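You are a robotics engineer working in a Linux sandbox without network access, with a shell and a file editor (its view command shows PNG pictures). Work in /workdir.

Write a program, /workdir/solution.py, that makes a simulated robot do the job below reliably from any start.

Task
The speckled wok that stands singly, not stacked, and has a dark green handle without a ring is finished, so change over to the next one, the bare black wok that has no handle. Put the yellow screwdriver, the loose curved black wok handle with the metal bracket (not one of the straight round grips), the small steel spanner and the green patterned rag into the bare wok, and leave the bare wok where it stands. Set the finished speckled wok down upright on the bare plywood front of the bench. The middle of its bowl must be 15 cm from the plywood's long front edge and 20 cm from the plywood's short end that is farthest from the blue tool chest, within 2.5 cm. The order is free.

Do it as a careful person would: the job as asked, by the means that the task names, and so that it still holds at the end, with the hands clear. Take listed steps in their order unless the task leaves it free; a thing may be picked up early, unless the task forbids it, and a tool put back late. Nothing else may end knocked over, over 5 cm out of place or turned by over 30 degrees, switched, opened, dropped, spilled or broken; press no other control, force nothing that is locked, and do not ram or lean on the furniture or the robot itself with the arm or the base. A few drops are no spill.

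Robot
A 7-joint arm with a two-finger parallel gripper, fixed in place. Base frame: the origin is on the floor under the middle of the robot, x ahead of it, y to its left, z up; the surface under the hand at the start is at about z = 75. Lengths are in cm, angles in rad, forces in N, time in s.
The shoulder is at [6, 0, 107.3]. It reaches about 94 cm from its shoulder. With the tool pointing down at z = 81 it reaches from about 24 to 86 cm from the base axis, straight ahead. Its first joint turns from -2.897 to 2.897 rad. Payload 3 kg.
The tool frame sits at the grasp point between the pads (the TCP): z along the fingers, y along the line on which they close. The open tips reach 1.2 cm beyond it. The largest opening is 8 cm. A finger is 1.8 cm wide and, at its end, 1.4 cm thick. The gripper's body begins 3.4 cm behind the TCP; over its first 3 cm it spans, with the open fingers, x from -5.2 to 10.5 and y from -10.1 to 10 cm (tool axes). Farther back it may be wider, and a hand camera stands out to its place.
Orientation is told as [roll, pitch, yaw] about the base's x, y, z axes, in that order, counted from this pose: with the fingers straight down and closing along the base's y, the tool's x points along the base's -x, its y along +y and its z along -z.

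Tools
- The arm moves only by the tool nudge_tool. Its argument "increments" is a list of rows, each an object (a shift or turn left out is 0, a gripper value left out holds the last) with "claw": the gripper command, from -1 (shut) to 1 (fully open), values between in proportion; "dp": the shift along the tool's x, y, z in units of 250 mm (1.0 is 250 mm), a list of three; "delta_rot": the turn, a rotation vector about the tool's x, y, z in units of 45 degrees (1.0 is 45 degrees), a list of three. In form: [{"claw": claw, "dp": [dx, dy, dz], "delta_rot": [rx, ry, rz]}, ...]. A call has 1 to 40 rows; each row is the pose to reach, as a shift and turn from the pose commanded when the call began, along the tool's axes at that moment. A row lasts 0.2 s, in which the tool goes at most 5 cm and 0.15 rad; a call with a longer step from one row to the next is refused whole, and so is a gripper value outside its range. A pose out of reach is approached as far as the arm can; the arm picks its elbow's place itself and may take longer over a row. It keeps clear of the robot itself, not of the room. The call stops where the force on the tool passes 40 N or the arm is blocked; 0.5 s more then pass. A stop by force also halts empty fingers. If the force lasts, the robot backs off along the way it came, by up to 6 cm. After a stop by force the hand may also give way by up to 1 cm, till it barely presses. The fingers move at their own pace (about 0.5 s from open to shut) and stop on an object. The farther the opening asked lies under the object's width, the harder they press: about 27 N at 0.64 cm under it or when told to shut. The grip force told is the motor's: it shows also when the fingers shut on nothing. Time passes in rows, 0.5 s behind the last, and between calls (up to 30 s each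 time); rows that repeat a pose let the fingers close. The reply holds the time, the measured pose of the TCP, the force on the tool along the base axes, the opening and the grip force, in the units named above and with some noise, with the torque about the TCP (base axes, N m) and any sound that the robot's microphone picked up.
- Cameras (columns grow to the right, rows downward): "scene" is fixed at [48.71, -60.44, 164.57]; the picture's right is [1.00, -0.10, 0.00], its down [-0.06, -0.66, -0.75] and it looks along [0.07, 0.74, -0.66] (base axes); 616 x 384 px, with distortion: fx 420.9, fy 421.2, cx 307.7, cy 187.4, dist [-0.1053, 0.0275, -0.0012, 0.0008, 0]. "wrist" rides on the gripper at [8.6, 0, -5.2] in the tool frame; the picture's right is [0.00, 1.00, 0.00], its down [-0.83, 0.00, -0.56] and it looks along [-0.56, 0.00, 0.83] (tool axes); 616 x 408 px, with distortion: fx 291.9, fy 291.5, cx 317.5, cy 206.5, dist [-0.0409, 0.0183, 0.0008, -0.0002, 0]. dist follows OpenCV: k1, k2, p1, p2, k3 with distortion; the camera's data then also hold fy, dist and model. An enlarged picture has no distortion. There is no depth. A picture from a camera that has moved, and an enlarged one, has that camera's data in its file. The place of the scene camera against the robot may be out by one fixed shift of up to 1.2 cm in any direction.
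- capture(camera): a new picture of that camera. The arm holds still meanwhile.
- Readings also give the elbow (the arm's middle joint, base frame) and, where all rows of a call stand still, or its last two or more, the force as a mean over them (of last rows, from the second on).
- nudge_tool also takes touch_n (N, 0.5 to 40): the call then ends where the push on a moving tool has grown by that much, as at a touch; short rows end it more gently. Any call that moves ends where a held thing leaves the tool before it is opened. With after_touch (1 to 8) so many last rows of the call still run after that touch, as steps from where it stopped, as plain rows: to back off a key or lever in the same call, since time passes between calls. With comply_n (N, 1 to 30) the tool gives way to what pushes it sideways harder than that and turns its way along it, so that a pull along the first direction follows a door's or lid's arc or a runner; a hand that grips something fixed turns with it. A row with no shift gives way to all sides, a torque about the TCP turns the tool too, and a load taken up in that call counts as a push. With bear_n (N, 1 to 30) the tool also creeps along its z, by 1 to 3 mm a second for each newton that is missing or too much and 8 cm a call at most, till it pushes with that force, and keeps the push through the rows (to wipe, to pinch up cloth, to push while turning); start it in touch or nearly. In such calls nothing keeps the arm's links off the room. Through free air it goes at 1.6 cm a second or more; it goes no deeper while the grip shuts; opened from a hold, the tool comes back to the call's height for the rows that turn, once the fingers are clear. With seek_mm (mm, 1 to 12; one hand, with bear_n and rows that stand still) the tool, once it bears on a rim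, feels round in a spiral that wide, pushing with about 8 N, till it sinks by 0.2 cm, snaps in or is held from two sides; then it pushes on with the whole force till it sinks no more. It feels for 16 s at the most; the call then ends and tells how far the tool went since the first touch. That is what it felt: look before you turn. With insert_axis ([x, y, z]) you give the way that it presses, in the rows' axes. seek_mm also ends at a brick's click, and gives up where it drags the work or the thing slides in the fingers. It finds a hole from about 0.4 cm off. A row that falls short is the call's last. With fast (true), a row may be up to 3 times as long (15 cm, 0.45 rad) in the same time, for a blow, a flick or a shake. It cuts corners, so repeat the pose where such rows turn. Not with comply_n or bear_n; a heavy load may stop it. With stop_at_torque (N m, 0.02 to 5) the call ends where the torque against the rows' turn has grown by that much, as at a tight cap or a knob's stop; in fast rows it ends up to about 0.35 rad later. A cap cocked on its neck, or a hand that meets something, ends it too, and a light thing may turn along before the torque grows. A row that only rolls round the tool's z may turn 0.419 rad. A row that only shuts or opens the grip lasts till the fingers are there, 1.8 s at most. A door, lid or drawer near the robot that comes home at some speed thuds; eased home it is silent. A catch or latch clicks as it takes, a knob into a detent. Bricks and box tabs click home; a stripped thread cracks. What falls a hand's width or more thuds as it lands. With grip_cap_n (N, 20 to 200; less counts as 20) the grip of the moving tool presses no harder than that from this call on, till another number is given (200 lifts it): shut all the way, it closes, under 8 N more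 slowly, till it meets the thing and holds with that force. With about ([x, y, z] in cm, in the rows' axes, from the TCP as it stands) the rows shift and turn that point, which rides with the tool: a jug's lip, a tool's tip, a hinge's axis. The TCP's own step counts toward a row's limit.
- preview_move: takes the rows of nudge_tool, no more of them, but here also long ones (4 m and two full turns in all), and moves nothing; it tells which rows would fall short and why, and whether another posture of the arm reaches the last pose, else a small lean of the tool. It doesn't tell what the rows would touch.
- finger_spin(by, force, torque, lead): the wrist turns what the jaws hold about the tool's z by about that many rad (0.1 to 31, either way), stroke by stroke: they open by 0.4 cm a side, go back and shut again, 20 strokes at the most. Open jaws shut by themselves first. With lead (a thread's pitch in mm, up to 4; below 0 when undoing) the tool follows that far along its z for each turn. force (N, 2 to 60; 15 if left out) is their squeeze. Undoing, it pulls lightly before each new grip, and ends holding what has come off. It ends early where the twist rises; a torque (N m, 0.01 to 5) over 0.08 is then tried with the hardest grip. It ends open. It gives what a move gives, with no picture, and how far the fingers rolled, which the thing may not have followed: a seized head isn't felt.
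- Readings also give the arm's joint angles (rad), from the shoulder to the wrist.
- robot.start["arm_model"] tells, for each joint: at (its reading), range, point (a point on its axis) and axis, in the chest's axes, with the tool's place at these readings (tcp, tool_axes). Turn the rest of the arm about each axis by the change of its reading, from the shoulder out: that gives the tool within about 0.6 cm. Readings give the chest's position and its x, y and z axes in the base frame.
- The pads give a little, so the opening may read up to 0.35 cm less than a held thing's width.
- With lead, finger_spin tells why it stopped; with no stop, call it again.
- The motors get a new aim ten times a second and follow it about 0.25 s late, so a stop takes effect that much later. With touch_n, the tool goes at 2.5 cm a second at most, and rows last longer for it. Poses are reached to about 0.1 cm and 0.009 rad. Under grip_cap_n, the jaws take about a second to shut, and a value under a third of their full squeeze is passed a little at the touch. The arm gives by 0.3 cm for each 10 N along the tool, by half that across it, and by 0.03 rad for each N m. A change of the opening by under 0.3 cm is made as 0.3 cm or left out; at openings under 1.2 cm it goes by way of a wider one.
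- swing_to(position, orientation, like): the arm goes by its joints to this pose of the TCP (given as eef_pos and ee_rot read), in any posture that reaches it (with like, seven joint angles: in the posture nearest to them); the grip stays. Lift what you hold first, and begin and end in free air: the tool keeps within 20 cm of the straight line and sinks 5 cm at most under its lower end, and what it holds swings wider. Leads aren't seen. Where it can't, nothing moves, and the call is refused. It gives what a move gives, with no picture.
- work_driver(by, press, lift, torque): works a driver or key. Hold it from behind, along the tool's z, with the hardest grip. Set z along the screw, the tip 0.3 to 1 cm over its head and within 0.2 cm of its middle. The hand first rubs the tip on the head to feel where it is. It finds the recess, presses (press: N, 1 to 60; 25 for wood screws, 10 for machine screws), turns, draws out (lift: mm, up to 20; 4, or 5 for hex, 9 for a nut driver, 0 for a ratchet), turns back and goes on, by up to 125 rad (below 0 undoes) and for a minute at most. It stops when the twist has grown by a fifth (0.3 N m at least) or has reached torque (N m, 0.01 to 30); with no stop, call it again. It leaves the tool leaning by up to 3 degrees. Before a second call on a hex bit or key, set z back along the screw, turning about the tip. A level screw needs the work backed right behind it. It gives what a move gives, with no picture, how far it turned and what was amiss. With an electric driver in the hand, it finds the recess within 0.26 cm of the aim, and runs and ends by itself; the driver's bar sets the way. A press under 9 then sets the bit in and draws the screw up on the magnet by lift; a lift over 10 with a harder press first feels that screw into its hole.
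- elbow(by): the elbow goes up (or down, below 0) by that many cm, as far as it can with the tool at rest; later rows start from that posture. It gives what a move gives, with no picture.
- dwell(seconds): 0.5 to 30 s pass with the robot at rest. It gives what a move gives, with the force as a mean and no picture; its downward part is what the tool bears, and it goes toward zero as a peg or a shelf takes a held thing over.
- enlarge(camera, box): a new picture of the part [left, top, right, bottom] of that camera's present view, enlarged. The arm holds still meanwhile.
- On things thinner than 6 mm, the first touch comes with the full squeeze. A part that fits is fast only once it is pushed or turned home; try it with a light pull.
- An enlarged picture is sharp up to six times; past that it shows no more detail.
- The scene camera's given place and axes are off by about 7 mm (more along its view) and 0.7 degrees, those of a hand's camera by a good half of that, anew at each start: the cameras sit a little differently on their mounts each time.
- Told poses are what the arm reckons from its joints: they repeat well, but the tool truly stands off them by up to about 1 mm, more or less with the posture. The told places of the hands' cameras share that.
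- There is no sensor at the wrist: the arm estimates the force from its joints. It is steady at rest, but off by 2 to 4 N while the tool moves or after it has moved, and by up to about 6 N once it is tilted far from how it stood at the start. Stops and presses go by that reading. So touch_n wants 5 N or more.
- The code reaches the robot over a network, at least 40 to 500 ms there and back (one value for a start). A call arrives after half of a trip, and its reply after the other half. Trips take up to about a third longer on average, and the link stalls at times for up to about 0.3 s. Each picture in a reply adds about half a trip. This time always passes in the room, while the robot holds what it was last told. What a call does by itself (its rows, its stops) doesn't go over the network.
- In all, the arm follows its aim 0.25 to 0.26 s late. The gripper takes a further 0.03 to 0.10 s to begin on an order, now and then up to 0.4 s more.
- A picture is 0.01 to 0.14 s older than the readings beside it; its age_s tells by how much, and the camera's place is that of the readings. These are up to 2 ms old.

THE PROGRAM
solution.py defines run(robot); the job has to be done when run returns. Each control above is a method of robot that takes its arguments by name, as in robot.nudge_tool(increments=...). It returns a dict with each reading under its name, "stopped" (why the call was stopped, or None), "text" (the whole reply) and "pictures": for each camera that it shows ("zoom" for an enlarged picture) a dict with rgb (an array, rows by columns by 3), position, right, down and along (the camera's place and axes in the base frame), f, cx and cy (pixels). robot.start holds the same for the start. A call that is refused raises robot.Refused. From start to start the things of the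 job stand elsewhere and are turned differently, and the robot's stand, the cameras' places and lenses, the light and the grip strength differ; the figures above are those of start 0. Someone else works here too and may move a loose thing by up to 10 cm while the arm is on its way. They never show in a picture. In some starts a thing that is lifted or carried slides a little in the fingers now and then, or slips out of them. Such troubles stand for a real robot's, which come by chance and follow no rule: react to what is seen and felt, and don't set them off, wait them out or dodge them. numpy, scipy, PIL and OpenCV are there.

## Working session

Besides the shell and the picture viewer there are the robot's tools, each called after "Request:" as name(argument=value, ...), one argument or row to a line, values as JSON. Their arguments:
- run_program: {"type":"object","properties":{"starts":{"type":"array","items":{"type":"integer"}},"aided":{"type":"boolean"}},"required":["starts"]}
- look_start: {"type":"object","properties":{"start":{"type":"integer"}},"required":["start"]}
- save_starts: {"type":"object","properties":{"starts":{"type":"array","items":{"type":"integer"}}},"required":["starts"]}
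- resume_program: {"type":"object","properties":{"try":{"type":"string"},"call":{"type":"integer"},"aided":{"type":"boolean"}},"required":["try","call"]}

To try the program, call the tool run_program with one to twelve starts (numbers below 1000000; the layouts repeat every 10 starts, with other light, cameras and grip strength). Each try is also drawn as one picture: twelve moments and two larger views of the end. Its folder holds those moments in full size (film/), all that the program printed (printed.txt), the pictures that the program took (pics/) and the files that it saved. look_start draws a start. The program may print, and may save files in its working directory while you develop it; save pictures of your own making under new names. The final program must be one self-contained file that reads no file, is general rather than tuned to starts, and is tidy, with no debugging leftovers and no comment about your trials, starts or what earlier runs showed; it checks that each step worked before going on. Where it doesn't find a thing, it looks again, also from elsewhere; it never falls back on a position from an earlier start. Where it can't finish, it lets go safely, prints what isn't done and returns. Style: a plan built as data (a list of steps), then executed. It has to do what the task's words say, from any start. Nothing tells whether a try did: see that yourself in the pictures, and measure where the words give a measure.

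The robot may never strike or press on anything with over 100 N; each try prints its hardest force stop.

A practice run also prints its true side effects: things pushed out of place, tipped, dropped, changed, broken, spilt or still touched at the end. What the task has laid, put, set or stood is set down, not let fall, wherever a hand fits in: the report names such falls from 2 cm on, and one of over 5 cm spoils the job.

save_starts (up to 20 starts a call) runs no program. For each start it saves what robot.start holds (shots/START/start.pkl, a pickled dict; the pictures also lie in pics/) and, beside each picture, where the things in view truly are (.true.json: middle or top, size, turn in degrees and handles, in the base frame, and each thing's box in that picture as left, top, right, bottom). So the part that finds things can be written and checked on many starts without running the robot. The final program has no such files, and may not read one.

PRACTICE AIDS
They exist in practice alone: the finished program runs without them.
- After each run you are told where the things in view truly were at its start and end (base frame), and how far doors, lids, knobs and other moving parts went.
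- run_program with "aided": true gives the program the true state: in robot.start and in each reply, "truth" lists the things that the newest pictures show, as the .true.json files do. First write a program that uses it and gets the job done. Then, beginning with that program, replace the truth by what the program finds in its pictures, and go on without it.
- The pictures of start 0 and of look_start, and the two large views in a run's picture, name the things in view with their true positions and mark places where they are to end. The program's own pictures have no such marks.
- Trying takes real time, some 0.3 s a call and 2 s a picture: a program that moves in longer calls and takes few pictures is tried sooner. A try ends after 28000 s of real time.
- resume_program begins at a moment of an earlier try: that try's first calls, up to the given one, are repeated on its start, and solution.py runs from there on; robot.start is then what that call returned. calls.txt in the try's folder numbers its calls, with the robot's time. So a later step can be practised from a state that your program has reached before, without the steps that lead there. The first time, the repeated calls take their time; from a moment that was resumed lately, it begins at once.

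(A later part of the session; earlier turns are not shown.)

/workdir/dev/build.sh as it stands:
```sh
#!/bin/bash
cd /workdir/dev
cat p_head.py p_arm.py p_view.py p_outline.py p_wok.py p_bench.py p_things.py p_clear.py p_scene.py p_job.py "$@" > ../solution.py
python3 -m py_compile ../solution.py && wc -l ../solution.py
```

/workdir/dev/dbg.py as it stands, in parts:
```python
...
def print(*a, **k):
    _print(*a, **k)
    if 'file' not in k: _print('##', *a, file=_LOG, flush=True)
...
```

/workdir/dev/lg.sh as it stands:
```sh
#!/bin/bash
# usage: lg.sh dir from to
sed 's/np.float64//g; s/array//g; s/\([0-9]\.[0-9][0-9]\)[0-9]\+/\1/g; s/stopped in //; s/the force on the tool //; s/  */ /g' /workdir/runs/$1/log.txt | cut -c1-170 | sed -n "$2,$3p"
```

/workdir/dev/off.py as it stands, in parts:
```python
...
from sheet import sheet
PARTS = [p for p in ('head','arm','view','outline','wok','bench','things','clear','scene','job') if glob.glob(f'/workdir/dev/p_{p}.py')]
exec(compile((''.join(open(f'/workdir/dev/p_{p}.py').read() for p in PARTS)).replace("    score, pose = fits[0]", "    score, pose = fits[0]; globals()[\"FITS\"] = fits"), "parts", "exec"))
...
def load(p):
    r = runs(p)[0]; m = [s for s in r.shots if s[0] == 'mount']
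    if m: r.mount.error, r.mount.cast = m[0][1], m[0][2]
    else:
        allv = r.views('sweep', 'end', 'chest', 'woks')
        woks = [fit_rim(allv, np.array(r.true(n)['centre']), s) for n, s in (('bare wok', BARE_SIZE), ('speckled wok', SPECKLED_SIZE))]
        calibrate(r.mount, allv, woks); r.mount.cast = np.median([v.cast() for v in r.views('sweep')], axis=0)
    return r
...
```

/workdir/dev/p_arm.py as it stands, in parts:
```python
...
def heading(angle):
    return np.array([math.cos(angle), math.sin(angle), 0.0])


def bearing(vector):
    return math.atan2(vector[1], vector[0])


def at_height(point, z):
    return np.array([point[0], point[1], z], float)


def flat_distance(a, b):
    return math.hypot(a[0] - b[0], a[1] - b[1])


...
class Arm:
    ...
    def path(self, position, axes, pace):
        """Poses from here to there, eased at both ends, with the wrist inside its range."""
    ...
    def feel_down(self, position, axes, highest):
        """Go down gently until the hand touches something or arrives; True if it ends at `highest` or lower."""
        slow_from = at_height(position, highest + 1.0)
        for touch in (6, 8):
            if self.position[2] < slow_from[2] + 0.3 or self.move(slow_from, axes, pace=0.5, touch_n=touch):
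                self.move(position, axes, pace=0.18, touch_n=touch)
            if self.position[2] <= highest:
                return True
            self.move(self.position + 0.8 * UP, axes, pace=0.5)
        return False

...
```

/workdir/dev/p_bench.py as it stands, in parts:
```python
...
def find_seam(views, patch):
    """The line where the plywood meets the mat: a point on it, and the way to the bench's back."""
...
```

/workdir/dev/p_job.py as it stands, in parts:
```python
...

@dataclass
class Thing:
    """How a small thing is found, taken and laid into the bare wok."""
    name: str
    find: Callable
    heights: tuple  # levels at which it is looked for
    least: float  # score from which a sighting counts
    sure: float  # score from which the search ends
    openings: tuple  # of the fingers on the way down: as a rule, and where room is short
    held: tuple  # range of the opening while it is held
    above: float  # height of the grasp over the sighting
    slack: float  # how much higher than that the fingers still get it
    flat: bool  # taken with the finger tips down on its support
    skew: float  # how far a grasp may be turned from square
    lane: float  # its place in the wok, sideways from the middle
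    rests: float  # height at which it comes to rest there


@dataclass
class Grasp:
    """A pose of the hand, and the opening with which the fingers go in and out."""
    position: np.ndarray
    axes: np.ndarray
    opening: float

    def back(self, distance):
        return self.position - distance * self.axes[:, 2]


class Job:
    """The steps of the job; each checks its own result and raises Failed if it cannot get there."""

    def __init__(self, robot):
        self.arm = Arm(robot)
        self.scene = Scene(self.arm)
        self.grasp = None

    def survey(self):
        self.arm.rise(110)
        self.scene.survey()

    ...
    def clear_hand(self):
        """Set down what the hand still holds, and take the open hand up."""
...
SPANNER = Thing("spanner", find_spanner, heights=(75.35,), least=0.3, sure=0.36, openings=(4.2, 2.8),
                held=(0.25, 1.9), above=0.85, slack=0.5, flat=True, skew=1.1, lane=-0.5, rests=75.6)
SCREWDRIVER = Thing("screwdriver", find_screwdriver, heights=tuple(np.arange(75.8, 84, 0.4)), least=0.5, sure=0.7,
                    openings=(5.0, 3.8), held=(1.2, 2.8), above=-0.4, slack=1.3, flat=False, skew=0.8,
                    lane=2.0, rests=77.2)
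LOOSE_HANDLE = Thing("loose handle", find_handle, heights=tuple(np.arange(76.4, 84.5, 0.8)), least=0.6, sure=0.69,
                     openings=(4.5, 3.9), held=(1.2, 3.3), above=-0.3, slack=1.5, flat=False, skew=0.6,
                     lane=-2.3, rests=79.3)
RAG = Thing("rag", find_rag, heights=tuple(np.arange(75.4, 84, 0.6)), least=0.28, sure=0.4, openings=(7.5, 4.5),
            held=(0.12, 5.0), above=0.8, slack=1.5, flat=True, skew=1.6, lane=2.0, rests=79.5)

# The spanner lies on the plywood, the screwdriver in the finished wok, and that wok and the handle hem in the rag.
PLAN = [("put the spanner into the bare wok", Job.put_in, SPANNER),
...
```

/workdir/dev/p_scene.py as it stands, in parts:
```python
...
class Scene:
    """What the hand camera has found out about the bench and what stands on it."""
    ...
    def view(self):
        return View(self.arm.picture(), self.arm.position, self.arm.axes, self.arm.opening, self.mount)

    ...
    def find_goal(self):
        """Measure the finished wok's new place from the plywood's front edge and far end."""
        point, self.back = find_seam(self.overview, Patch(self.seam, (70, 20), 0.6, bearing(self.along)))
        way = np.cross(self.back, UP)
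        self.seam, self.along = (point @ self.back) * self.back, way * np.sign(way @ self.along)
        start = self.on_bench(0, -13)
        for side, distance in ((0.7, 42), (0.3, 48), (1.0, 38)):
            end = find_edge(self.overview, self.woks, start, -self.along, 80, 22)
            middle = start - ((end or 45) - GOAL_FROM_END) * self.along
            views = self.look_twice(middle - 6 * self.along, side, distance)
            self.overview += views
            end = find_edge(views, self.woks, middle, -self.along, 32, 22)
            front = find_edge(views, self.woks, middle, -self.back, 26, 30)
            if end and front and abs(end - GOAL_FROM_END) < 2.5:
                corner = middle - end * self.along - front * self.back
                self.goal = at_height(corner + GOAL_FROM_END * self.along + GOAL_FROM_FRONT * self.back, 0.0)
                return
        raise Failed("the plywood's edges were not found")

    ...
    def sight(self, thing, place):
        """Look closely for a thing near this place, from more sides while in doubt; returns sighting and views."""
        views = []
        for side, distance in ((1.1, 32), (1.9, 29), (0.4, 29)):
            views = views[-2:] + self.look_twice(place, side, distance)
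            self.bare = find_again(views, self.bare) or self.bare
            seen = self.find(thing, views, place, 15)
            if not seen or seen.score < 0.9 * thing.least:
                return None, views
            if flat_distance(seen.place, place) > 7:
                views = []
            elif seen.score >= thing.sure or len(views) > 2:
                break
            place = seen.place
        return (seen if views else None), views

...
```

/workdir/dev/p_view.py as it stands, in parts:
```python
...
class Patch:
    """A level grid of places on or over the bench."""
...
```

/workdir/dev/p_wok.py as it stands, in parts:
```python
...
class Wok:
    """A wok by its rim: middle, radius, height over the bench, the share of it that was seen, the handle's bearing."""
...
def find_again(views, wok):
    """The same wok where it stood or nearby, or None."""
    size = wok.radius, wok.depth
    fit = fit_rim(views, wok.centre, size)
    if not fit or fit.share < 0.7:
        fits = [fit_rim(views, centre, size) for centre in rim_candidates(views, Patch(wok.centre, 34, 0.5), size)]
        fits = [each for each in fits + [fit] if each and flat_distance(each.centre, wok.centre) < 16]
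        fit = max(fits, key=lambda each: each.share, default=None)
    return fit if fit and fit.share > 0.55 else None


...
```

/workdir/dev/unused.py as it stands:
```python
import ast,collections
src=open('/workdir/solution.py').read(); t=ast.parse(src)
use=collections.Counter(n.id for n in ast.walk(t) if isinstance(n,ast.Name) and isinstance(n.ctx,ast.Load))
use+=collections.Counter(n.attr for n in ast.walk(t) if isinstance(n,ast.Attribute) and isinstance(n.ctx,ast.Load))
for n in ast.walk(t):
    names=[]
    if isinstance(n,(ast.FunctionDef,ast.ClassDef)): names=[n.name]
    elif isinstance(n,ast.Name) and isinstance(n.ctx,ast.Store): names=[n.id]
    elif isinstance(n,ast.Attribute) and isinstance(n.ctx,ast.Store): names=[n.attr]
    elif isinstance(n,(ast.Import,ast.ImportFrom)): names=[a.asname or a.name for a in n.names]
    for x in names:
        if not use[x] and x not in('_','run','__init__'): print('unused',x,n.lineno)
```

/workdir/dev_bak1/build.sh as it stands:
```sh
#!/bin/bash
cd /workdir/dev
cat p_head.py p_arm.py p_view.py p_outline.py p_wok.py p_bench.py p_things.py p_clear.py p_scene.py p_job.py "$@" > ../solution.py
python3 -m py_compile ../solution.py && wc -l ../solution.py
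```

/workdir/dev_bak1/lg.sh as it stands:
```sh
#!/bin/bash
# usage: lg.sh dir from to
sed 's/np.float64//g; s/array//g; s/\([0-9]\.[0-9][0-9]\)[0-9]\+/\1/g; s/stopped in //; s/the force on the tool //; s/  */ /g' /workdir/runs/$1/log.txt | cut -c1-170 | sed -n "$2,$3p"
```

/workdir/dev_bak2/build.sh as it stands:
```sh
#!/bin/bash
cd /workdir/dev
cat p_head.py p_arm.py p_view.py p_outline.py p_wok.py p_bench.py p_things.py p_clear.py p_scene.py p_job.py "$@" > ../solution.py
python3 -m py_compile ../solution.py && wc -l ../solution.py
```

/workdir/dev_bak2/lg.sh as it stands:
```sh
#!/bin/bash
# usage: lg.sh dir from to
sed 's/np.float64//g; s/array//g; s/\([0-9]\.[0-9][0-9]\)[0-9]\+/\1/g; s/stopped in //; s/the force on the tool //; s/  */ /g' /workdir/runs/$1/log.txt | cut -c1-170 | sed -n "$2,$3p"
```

View /workdir/runs/019_start106/film.png

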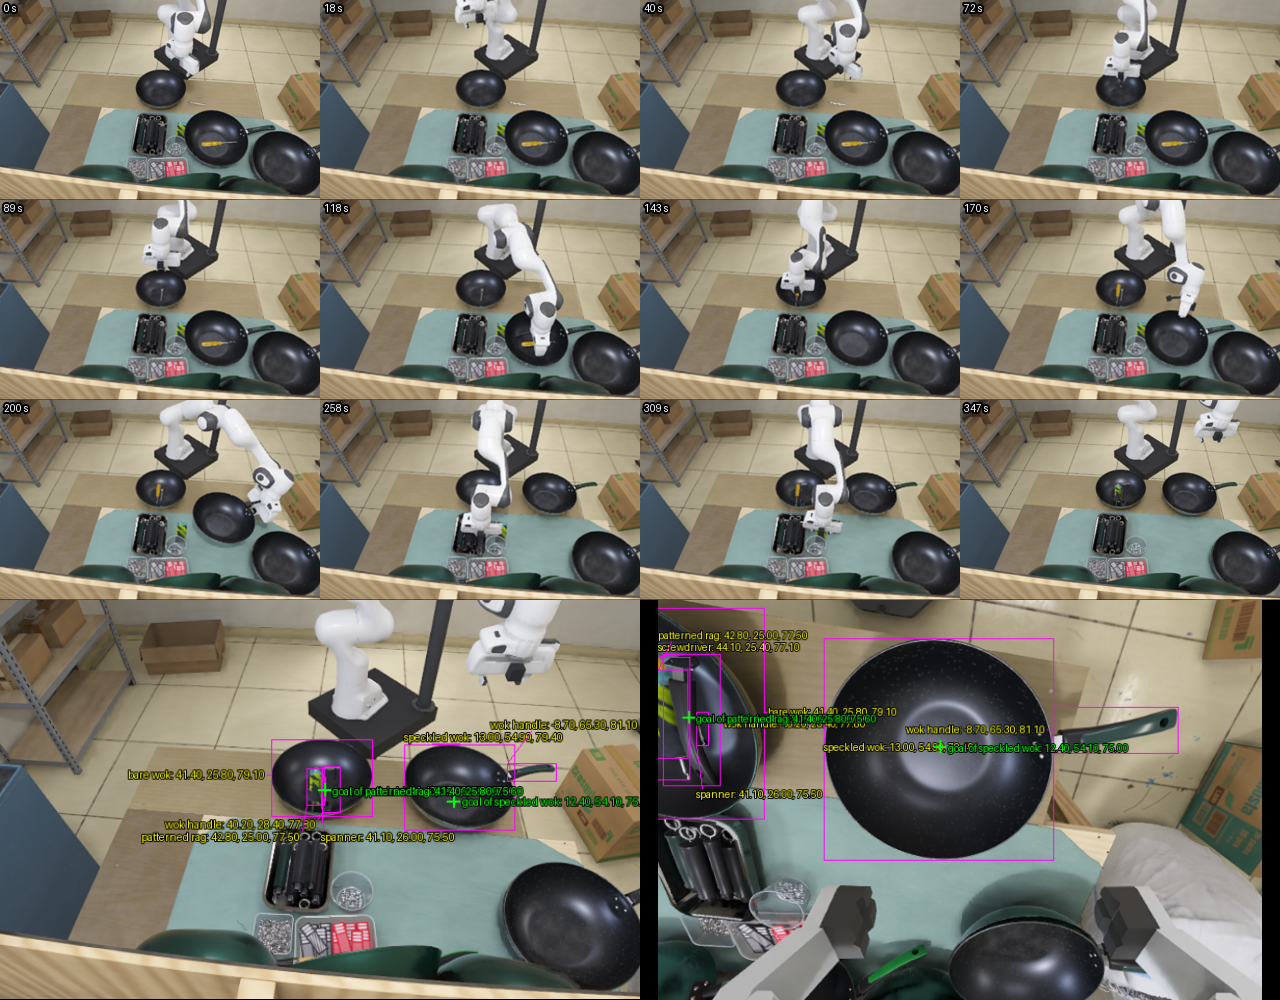

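```bash
cd /workdir; for i in 100 101 102 103 104 105 106 107 108 109; do echo "== $i $(grep GOAL runs/019_start$i/log.txt | cut -c1-28)"; grep -E "^  find (spanner|screw|loose|rag)" runs/019_start$i/log.txt | sed -E 's/ *find (...).*score ([0-9.]+).*/\1 \2/; s/ *find (...).*None.*/\1 None/' | tr '\n' ' '; echo; grep grasp runs/019_start$i/log.txt | head -1 | cut -c1-90; done; dev/lg.sh 019_start100 1 99999 | grep -B2 -A2 "passed"
```

```text
== 100 GOAL [19.26 47.23  0.  ] mou
spa 0.50 spa 0.60 spa 0.55 spa 0.53 scr 1.00 scr 1.00 scr 1.00 scr 1.00 loo 0.65 loo 0.77 loo 0.74 loo 0.84 rag 1.00 rag 1.00 rag 1.00 rag 1.00 
  grasp [24.35 25.7  76.2 ] along 0.0 skew 0.0 pitch 0.0 gap 2.0 open 4.2 crowd [0. 0.]
== 101 GOAL [15.78 50.91  0.  ] mou
spa 0.44 spa 0.60 spa 0.66 spa 0.52 scr 1.00 scr 1.00 scr 1.00 scr 1.00 loo 0.67 loo 0.73 loo 0.73 loo 0.84 rag 1.00 rag 1.00 rag 1.00 rag 1.00 
  grasp [23.12 32.41 76.2 ] along 0.0 skew -1.04 pitch 0.0 gap 1.5 open 5.8 crowd [0. 0.]
== 102 GOAL [51.01 -8.74  0.  ] mou
spa 0.47 spa 0.58 spa 0.55 spa 0.46 scr 1.00 scr 1.00 scr 1.00 scr 1.00 loo 0.45 loo 0.80 loo 0.75 loo 0.61 loo 0.86 rag 1.00 rag 1.00 rag 1.00 rag 1.00 
  grasp [ 46.22 -15.91  76.2 ] along 0.0 skew 0.0 pitch 0.0 gap 2.0 open 4.2 crowd [0. 0.]
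== 103 GOAL [42.21 19.75  0.  ] mou
spa 0.49 spa 0.64 spa 0.51 spa 0.42 scr 1.00 scr 1.00 scr 1.00 scr 1.00 loo 0.67 loo 0.75 loo 0.74 loo 0.86 rag 1.00 rag 1.00 rag 1.00 rag 1.00 
  grasp [47.4   4.34 76.2 ] along -1.5 skew -2.88 pitch 0.0 gap 1.5 open 4.6 crowd [0. 0.]
== 104 GOAL [46.99 29.69  0.  ] mou
spa 0.48 spa 0.62 spa 0.67 spa 0.52 scr 1.00 scr 1.00 scr 1.00 scr 1.00 loo 0.48 loo 0.79 loo 0.74 loo 0.87 rag 1.00 rag 1.00 rag 1.00 rag 1.00 
  grasp [40.18 24.62 76.2 ] along 0.0 skew 0.0 pitch 0.0 gap 2.0 open 4.2 crowd [0. 0.]
== 105 GOAL [19.43 47.18  0.  ] mou
spa 0.45 spa 0.62 spa 0.61 spa 0.52 scr 1.00 scr 1.00 scr 1.00 scr 1.00 loo 0.65 loo 0.77 loo 0.74 loo 0.88 rag 1.00 rag 1.00 rag 1.00 rag 1.00 
  grasp [25.09 50.75 76.2 ] along 0.0 skew 3.14 pitch 0.0 gap 2.0 open 4.2 crowd [0. 0.]
== 106 GOAL [12.3  54.26  0.  ] mou
spa 0.25 spa 0.65 spa 0.47 spa 0.34 scr 1.00 scr 1.00 scr 1.00 scr 1.00 loo 0.48 loo 0.79 loo 0.73 loo 0.86 rag 1.00 rag 1.00 rag 1.00 rag 1.00 
  grasp [28.62 44.49 76.2 ] along 0.0 skew -3.14 pitch 0.0 gap 2.0 open 4.2 crowd [0. 0.]
== 107 GOAL [ 47.22 -12.21   0.  ] 
spa 0.44 spa 0.53 spa 0.62 spa 0.38 scr 1.00 scr 1.00 scr 1.00 scr 1.00 loo 0.45 loo 0.79 loo 0.77 loo 0.73 loo 0.85 rag 1.00 rag 1.00 rag 1.00 rag 1.00 
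  grasp [ 44.82 -11.59  76.2 ] along 0.0 skew 3.14 pitch 0.0 gap 2.0 open 4.2 crowd [0. 0.
== 108 GOAL [15.75 50.85  0.  ] mou
spa 0.47 spa 0.59 spa 0.58 spa 0.50 scr 1.00 scr 1.00 scr 1.00 scr 1.00 loo 0.68 loo 0.76 loo 0.74 loo 0.85 rag 1.00 rag 1.00 rag 1.00 rag 1.00 
  grasp [25.31 37.94 76.2 ] along 0.0 skew 0.52 pitch 0.0 gap 1.5 open 5.0 crowd [0. 0.]
== 109 GOAL [19.28 47.47  0.  ] mou
spa 0.41 spa 0.46 spa 0.52 spa 0.42 scr 1.00 scr 1.00 scr 1.00 scr 1.00 loo 0.52 loo 0.72 loo 0.70 loo 0.74 loo 0.86 rag 1.00 rag 1.00 rag 1.00 rag 1.00 
  grasp [19.88 33.43 76.2 ] along 0.0 skew -3.14 pitch 0.0 gap 2.0 open 4.2 crowd [0. 0.]
 t 49.6 [24.35 25.67 84.47] [-0.43 0. 0. ] F [0.0, 1.4, 2.1] o 4.21 0.1 
 t 53.8 [24.38 25.68 77.73] [-0.43 -0. -0. ] F [1.2, 1.8, -1.3] o 4.21 0.0 
 t 56.9 [24.37 25.66 76.24] [-0.43 -0. -0. ] row 12: passed its limit at 40 N (the F [1.6, 0.6, -0.4] o 4.21 0.1 
 t 57.7 [24.37 25.67 76.35] [-0.43 -0. -0. ] F [1.9, 0.7, -0.4] o 4.21 0.0 
 t 59.6 [24.36 25.7 76.35] [-0.43 0. -0. ] F [1.2, 0.0, -0.8] o 0.68 29.9 
```

```bash
cd /workdir; python3 - <<'E'
def sub(f, a, b):
    p='/workdir/dev/'+f; s=open(p).read(); assert s.count(a)==1, (f,a,s.count(a)); open(p,'w').write(s.replace(a,b))
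sub('p_arm.py', """        slow_from = at_height(position, highest + 1.0)
""", """        slow_from, pace = at_height(position, highest + 1.0), np.clip((highest - position[2]) / 12, 0.1, 0.22)
""")
sub('p_arm.py', "pace=0.18, touch_n=touch", "pace=pace, touch_n=touch")
E
cat > dev/x4.py <<'E'


_DONE = set()
def _off(self, key):
    r = np.random.default_rng(int(abs(self.goal[0]) * 1000) + len(_DONE)); _DONE.add(key)
    d = r.uniform(4, 10) * heading(r.uniform(0, 6.28)); print('STALE', key, d.round(1)); return d
_loc = Scene.locate
def _loc2(self, thing, *a):
    seen, views = _loc(self, thing, *a)
    if seen and thing.name not in _DONE:
        d = _off(self, thing.name); seen = replace(seen, place=seen.place + d, grips=seen.grips + d)
    return seen, views
Scene.locate = _loc2
_ff = Scene.find_finished
def _ff2(self, e):
    w = _ff(self, e)
    for key in ('wok1', 'wok2'):
        if key not in _DONE and (key == 'wok1' or (w.centre - self.seam) @ self.back < 12):
            w.centre = w.centre + _off(self, key); break
    return w
Scene.find_finished = _ff2
_lay = Job.lay
def _lay2(self, thing, *a):
    self.scene.bare = replace(self.scene.bare, centre=self.scene.bare.centre + _off(self.scene, 'bare' + thing.name))
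    _lay(self, thing, *a)
Job.lay = _lay2
E
dev/build.sh dbg.py x4.py
```

```text
1547 ../solution.py
```

Request:
run_program(
  starts=[24,26,27,28],
  aided=true,
)

```text
start 24: the program ran to its end; ended at 438 s after 227 calls; force stops 0; side effects: none; picture: runs/020_start24/film.png
truly, at the start (base frame, cm): screwdriver middle [79.2, 22.8, 77.3], turned 6.0 degrees; bare wok middle [47.5, -11.0, 79.1], turned -90.0 degrees; wok handle middle [80.6, -7.5, 80.2], turned -178.0 degrees; spanner middle [40.4, 24.8, 75.2], turned -28.0 degrees; speckled wok middle [78.7, 19.8, 79.4], turned -74.0 degrees; plywood bench front top [46.0, -10.5, 75.0], turned -90.0 degrees; patterned rag middle [73.1, 2.8, 75.2], its own corners [[66.3, 1.4, 75.5], [67.0, 5.0, 75.3], [79.4, 4.1, 75.3], [78.8, 0.5, 75.5]], 41% lying open
truly, at the end (base frame, cm): screwdriver middle [49.0, -12.8, 77.1], turned -90.0 degrees; bare wok middle [47.5, -11.0, 79.1], turned -90.0 degrees; wok handle middle [48.4, -8.1, 77.8], turned -179.0 degrees; spanner middle [47.7, -10.0, 75.5], turned 0.0 degrees; speckled wok middle [47.1, 29.9, 79.4], turned -71.0 degrees; plywood bench front top [46.0, -10.5, 75.0], turned -90.0 degrees; patterned rag middle [47.6, -12.0, 77.4], its own corners [[40.8, -13.1, 78.4], [41.3, -10.9, 76.6], [53.7, -10.6, 76.0], [53.3, -13.5, 78.7]], 28% lying open; screw middle [40.7, 43.7, 81.8], turned 19.0 degrees; wok handle middle [39.3, 52.6, 81.1], turned -71.0 degrees
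done: survey the bench
STALE spanner [4.9 4.9 0. ]
spanner: it is no longer where it was seen
STALE barespanner [ 5.9 -6.8  0. ]
done: put the spanner into the bare wok
STALE screwdriver [-6.9 -6.9  0. ]
screwdriver: the hand cannot get at it
STALE barescrewdriver [ 3.5 -7.   0. ]
done: put the screwdriver into the bare wok
STALE wok1 [-7.3  0.4  0. ]
speckled wok: it is no longer where it was seen
STALE wok2 [6.5 5.3 0. ]
speckled wok: it is no longer where it was seen
done: set the speckled wok on the plywood
STALE loose handle [ 5.2 -3.6  0. ]
loose handle: it is no longer where it was seen
STALE bareloose handle [-9.4 -0.5  0. ]
done: put the loose handle into the bare wok
STALE rag [ 4.2 -1.2  0. ]
rag: it is no longer where it was seen
STALE barerag [ 2.6 -7.9  0. ]
done: put the rag into the bare wok
done: check the speckled wok's place

start 26: the program ran to its end; ended at 529 s after 256 calls; force stops 0; side effects: none; picture: runs/020_start26/film.png
truly, at the start (base frame, cm): screwdriver middle [39.9, 72.1, 77.3], turned 51.0 degrees; bare wok middle [41.4, 25.8, 79.1], turned -45.0 degrees; wok handle middle [62.3, 51.7, 80.2], turned -133.0 degrees; spanner middle [28.6, 44.7, 75.2], turned 130.0 degrees; speckled wok middle [41.6, 69.7, 79.4], turned -29.0 degrees; plywood bench front top [40.0, 25.1, 75.0], turned -45.0 degrees; patterned rag middle [49.7, 53.6, 75.2], its own corners [[45.9, 47.9, 75.5], [43.8, 50.9, 75.3], [53.3, 59.1, 75.3], [55.4, 56.1, 75.5]], 41% lying open; wok handle middle [20.7, 81.5, 81.1], turned -29.0 degrees
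truly, at the end (base frame, cm): screwdriver middle [44.1, 25.3, 77.2], turned 134.0 degrees; bare wok middle [41.4, 25.8, 79.1], turned -45.0 degrees; wok handle middle [39.9, 28.2, 77.8], turned -133.0 degrees; spanner middle [41.1, 26.0, 75.5], turned -134.0 degrees; speckled wok middle [12.6, 54.3, 79.4], turned -27.0 degrees; plywood bench front top [40.0, 25.1, 75.0], turned -45.0 degrees; patterned rag middle [42.3, 25.1, 77.5], its own corners [[39.0, 19.3, 78.5], [37.2, 21.4, 76.7], [45.2, 30.7, 76.1], [47.3, 28.4, 78.3]], 32% lying open; screw middle [-1.7, 59.6, 81.8], turned 63.0 degrees; wok handle middle [-8.9, 65.0, 81.1], turned -26.0 degrees
done: survey the bench
STALE spanner [ 1.6 -4.3  0. ]
spanner: it is no longer where it was seen
STALE barespanner [ 0.3 -8.2  0. ]
done: put the spanner into the bare wok
STALE screwdriver [-8.8 -2.3  0. ]
screwdriver: it is no longer where it was seen
screwdriver: it was lost while lifting
STALE barescrewdriver [7.6 2.7 0. ]
done: put the screwdriver into the bare wok
STALE wok1 [-1.3 -9.5  0. ]
speckled wok: it is no longer where it was seen
STALE wok2 [-0.1 -4.2  0. ]
speckled wok: it is no longer where it was seen
done: set the speckled wok on the plywood
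STALE loose handle [ 6.3 -7.7  0. ]
loose handle: it is no longer where it was seen
STALE bareloose handle [-4.1 -5.4  0. ]
done: put the loose handle into the bare wok
STALE rag [ 1.1 -5.3  0. ]
rag: it is no longer where it was seen
STALE barerag [ 7.5 -2.1  0. ]
done: put the rag into the bare wok
done: check the speckled wok's place

start 27: the program ran to its end; ended at 504 s after 246 calls; force stops 0; side effects: none; picture: runs/020_start27/film.png
truly, at the start (base frame, cm): screwdriver middle [65.0, -39.9, 77.3], turned -39.0 degrees; bare wok middle [18.7, -41.4, 79.1], turned -135.0 degrees; wok handle middle [44.7, -62.3, 80.2], turned 137.0 degrees; spanner middle [44.8, -11.6, 75.2], turned 98.0 degrees; speckled wok middle [62.6, -41.6, 79.4], turned -119.0 degrees; plywood bench front top [18.0, -39.9, 75.0], turned -135.0 degrees; patterned rag middle [46.6, -49.7, 75.2], its own corners [[40.8, -45.9, 75.5], [43.8, -43.8, 75.3], [52.0, -53.2, 75.3], [49.0, -55.4, 75.5]], 41% lying open
truly, at the end (base frame, cm): screwdriver middle [18.6, -43.7, 77.1], turned -135.0 degrees; bare wok middle [18.7, -41.4, 79.1], turned -135.0 degrees; wok handle middle [21.6, -39.7, 77.9], turned 138.0 degrees; spanner middle [19.2, -40.9, 75.5], turned 135.0 degrees; speckled wok middle [47.3, -12.5, 79.4], turned -116.0 degrees; plywood bench front top [18.0, -39.9, 75.0], turned -135.0 degrees; patterned rag middle [17.7, -42.6, 77.6], its own corners [[12.0, -39.0, 78.4], [14.5, -37.2, 77.1], [23.1, -46.0, 77.1], [20.6, -47.8, 78.3]], 35% lying open; screw middle [52.4, 1.8, 81.8], turned -26.0 degrees; wok handle middle [57.8, 9.1, 81.1], turned -115.0 degrees
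done: survey the bench
STALE spanner [ 7.2 -3.1  0. ]
spanner: it is no longer where it was seen
STALE barespanner [5.5 6.6 0. ]
done: put the spanner into the bare wok
STALE screwdriver [ 4.3 -0.1  0. ]
screwdriver: it is no longer where it was seen
STALE barescrewdriver [-3.1 -2.8  0. ]
done: put the screwdriver into the bare wok
STALE wok1 [-3.6 -5.8  0. ]
speckled wok: it is no longer where it was seen
STALE wok2 [ 5.8 -2.3  0. ]
speckled wok: it is no longer where it was seen
done: set the speckled wok on the plywood
STALE loose handle [ 1.2 -9.   0. ]
loose handle: it is no longer where it was seen
STALE bareloose handle [-5.3 -3.4  0. ]
done: put the loose handle into the bare wok
STALE rag [3.1 9.1 0. ]
rag: it is no longer where it was seen
STALE barerag [-3.  -7.5  0. ]
done: put the rag into the bare wok
done: check the speckled wok's place

start 28: the program ran to its end; ended at 514 s after 238 calls; force stops 0; side effects: none; picture: runs/020_start28/film.png
truly, at the start (base frame, cm): screwdriver middle [43.4, 68.5, 77.3], turned 51.0 degrees; bare wok middle [44.9, 22.3, 79.1], turned -45.0 degrees; wok handle middle [65.8, 48.2, 80.2], turned -133.0 degrees; spanner middle [25.2, 38.0, 75.2], turned 68.0 degrees; speckled wok middle [45.2, 66.1, 79.4], turned -29.0 degrees; plywood bench front top [43.5, 21.6, 75.0], turned -45.0 degrees; patterned rag middle [53.2, 50.1, 75.2], its own corners [[49.4, 44.4, 75.5], [47.4, 47.3, 75.3], [56.8, 55.5, 75.3], [58.9, 52.6, 75.5]], 41% lying open
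truly, at the end (base frame, cm): screwdriver middle [47.4, 22.1, 77.1], turned -44.0 degrees; bare wok middle [44.9, 22.3, 79.1], turned -45.0 degrees; wok handle middle [43.3, 25.0, 77.8], turned -133.0 degrees; spanner middle [44.6, 23.4, 75.5], turned 46.0 degrees; speckled wok middle [15.7, 51.0, 79.4], turned -28.0 degrees; plywood bench front top [43.5, 21.6, 75.0], turned -45.0 degrees; patterned rag middle [46.3, 21.1, 77.6], its own corners [[43.0, 15.2, 78.1], [40.9, 17.7, 77.3], [49.5, 26.6, 77.1], [51.4, 24.3, 78.4]], 35% lying open; wok handle middle [-5.6, 62.1, 81.1], turned -27.0 degrees
done: survey the bench
STALE spanner [8.4 2.7 0. ]
spanner: it is no longer where it was seen
STALE barespanner [-7.9  3.9  0. ]
done: put the spanner into the bare wok
STALE screwdriver [9.1 2.9 0. ]
screwdriver: the hand cannot get at it
STALE barescrewdriver [-5.7  0.1  0. ]
done: put the screwdriver into the bare wok
STALE wok1 [-3.4  6.6  0. ]
speckled wok: it is no longer where it was seen
STALE wok2 [-0.3 -7.2  0. ]
speckled wok: it is no longer where it was seen
done: set the speckled wok on the plywood
STALE loose handle [-1.2  8.9  0. ]
loose handle: it is no longer where it was seen
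STALE bareloose handle [-6.3  6.6  0. ]
done: put the loose handle into the bare wok
STALE rag [-2.8 -6.6  0. ]
rag: it is no longer where it was seen
STALE barerag [-0.9  4.   0. ]
done: put the rag into the bare wok
done: check the speckled wok's place
```

```bash
cd /workdir; python3 - <<'E'
def sub(f, a, b):
    p='/workdir/dev/'+f; s=open(p).read(); assert s.count(a)==1, (f,a,s.count(a)); open(p,'w').write(s.replace(a,b))
sub('p_wok.py', "    return fit if fit and fit.share > 0.55 else None\n", "    return replace(fit, handle=wok.handle) if fit and fit.share > 0.55 else None\n")
sub('p_scene.py', "            self.bare = find_again(views, self.bare) or self.bare\n",
 "            self.bare, self.finished = (find_again(views, wok) or wok for wok in (self.bare, self.finished))\n")
sub('p_scene.py', """        point, self.back = find_seam(self.overview, Patch(self.seam, (70, 20), 0.6, bearing(self.along)))
""", """        line = find_seam(self.overview, Patch(self.seam, (70, 20), 0.6, bearing(self.along)))
        point, self.back = line or (self.seam, self.back)
""")
p='/workdir/dev/p_job.py'; s=open(p).read()
i=s.index("# The spanner lies on the plywood")
s=s[:i].rstrip('\n')+'''


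@dataclass
class Step:
    name: str
    action: Callable
    arguments: tuple = ()
    vital: bool = False  # no later step can do without it
    closing: bool = False  # done again after other steps had a second try


# The spanner leaves the plywood and the screwdriver the finished wok before that wok moves and lays the rag free.
PLAN = [Step("survey the bench", Job.survey, vital=True),
        Step("put the spanner into the bare wok", Job.put_in, (SPANNER,)),
        Step("put the screwdriver into the bare wok", Job.put_in, (SCREWDRIVER,)),
        Step("set the speckled wok on the plywood", Job.move_wok),
        Step("put the loose handle into the bare wok", Job.put_in, (LOOSE_HANDLE,)),
        Step("put the rag into the bare wok", Job.put_in, (RAG,)),
        Step("check the speckled wok's place", Job.move_wok, closing=True)]


def execute(job, steps):
    """Carry out the steps in order; returns those that are not done."""
    left = []
    for index, step in enumerate(steps):
        try:
            step.action(job, *step.arguments)
            print(f"done: {step.name}")
        except Exception as failure:  # whatever ends a step, the hand has to let go safely
            print(f"failed: {step.name}: {failure}")
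            job.clear_hand()
            if step.vital:
                return left + steps[index:]
            left.append(step)
    return left


def run(robot):
    job = Job(robot)
    left = execute(job, PLAN)
    if left:
        left = execute(job, [step for step in PLAN if step in left or step.closing])
    for step in left:
        print(f"NOT DONE: {step.name}")
'''
open(p,'w').write(s)
E
dev/build.sh; python3 dev/unused.py; awk 'length>120{print FILENAME": "FNR": "length}' dev/p_*.py
python3 - <<'E'
import sys; sys.path.insert(0,'/workdir/dev')
from off import *
# how does find_again treat the speckled wok in the close views of the unaided runs?
import re
for n in range(100,110):
    r=load(f'019_start{n}'); 
    idx=[i for i,x in enumerate(r.shots) if x[0]!='mount' and 'sight' in x[0]]
    log=open(r.dir+'/log.txt').read()
    fin={0:(48.7,62.6),1:(45.2,66.1),2:(66.1,-38.1),3:(73.7,9.8),4:(78.7,19.8),5:(48.7,62.6),6:(41.6,69.7),7:(62.6,-41.6),8:(45.2,66.1),9:(48.7,62.6)}[n%10]
    end={0:(19.6,47.2),1:(15.8,50.7),2:(51,-8.7),3:(42.4,19.5),4:(47.3,29.6),5:(19.2,47.2),6:(13,54.9),7:(47.3,-12.2),8:(16,50.7),9:(19.6,47.5)}[n%10]
    first=min(i for i,x in enumerate(r.shots) if 'find_finished' in x[0])
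    out=[]
    for a,b in zip(idx[::2],idx[1::2]):
        c=np.array([*(fin if a<first else end),0.])
        f=find_again([r.view(a),r.view(b)],Wok(c,15.75,8.5,handle=0.))
        out.append('-' if not f else f'{flat_distance(f.centre,c):.2f}/{f.share:.2f}')
    print(n,out)
E
```

```text
1481 ../solution.py
100 ['-', '0.06/1.00', '-', '-']
101 ['0.27/0.86', '0.21/1.00', '0.15/0.78', '-']
102 ['0.12/0.98', '0.15/1.00', '-', '-', '-']
103 ['0.08/0.96', '0.08/0.93', '-', '-']
104 ['-', '0.13/1.01', '-', '-']
105 ['0.19/0.99', '0.19/0.99', '-', '-']
106 ['0.14/1.00', '0.15/1.01', '-', '-']
107 ['0.05/0.98', '0.17/1.00', '0.20/0.72', '-', '-']
108 ['0.14/1.02', '0.15/0.99', '0.15/0.81', '-']
109 ['0.41/0.73', '0.22/1.00', '0.18/0.83', '-', '-']
```

```bash
cd /workdir; python3 - <<'E'
p='/workdir/dev/p_job.py'; s=open(p).read()
a="# The spanner leaves the plywood and the screwdriver the finished wok before that wok moves and lays the rag free."
assert a in s
open(p,'w').write(s.replace(a,"# What lies in the finished wok or in its way goes first; moving that wok then makes room for the rest."))
E
dev/build.sh; cp solution.py final_v1.py; grep -n -i -E "truth|pickle|open\(|debug|start[0-9]|trial" solution.py
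```

```text
1481 ../solution.py
```

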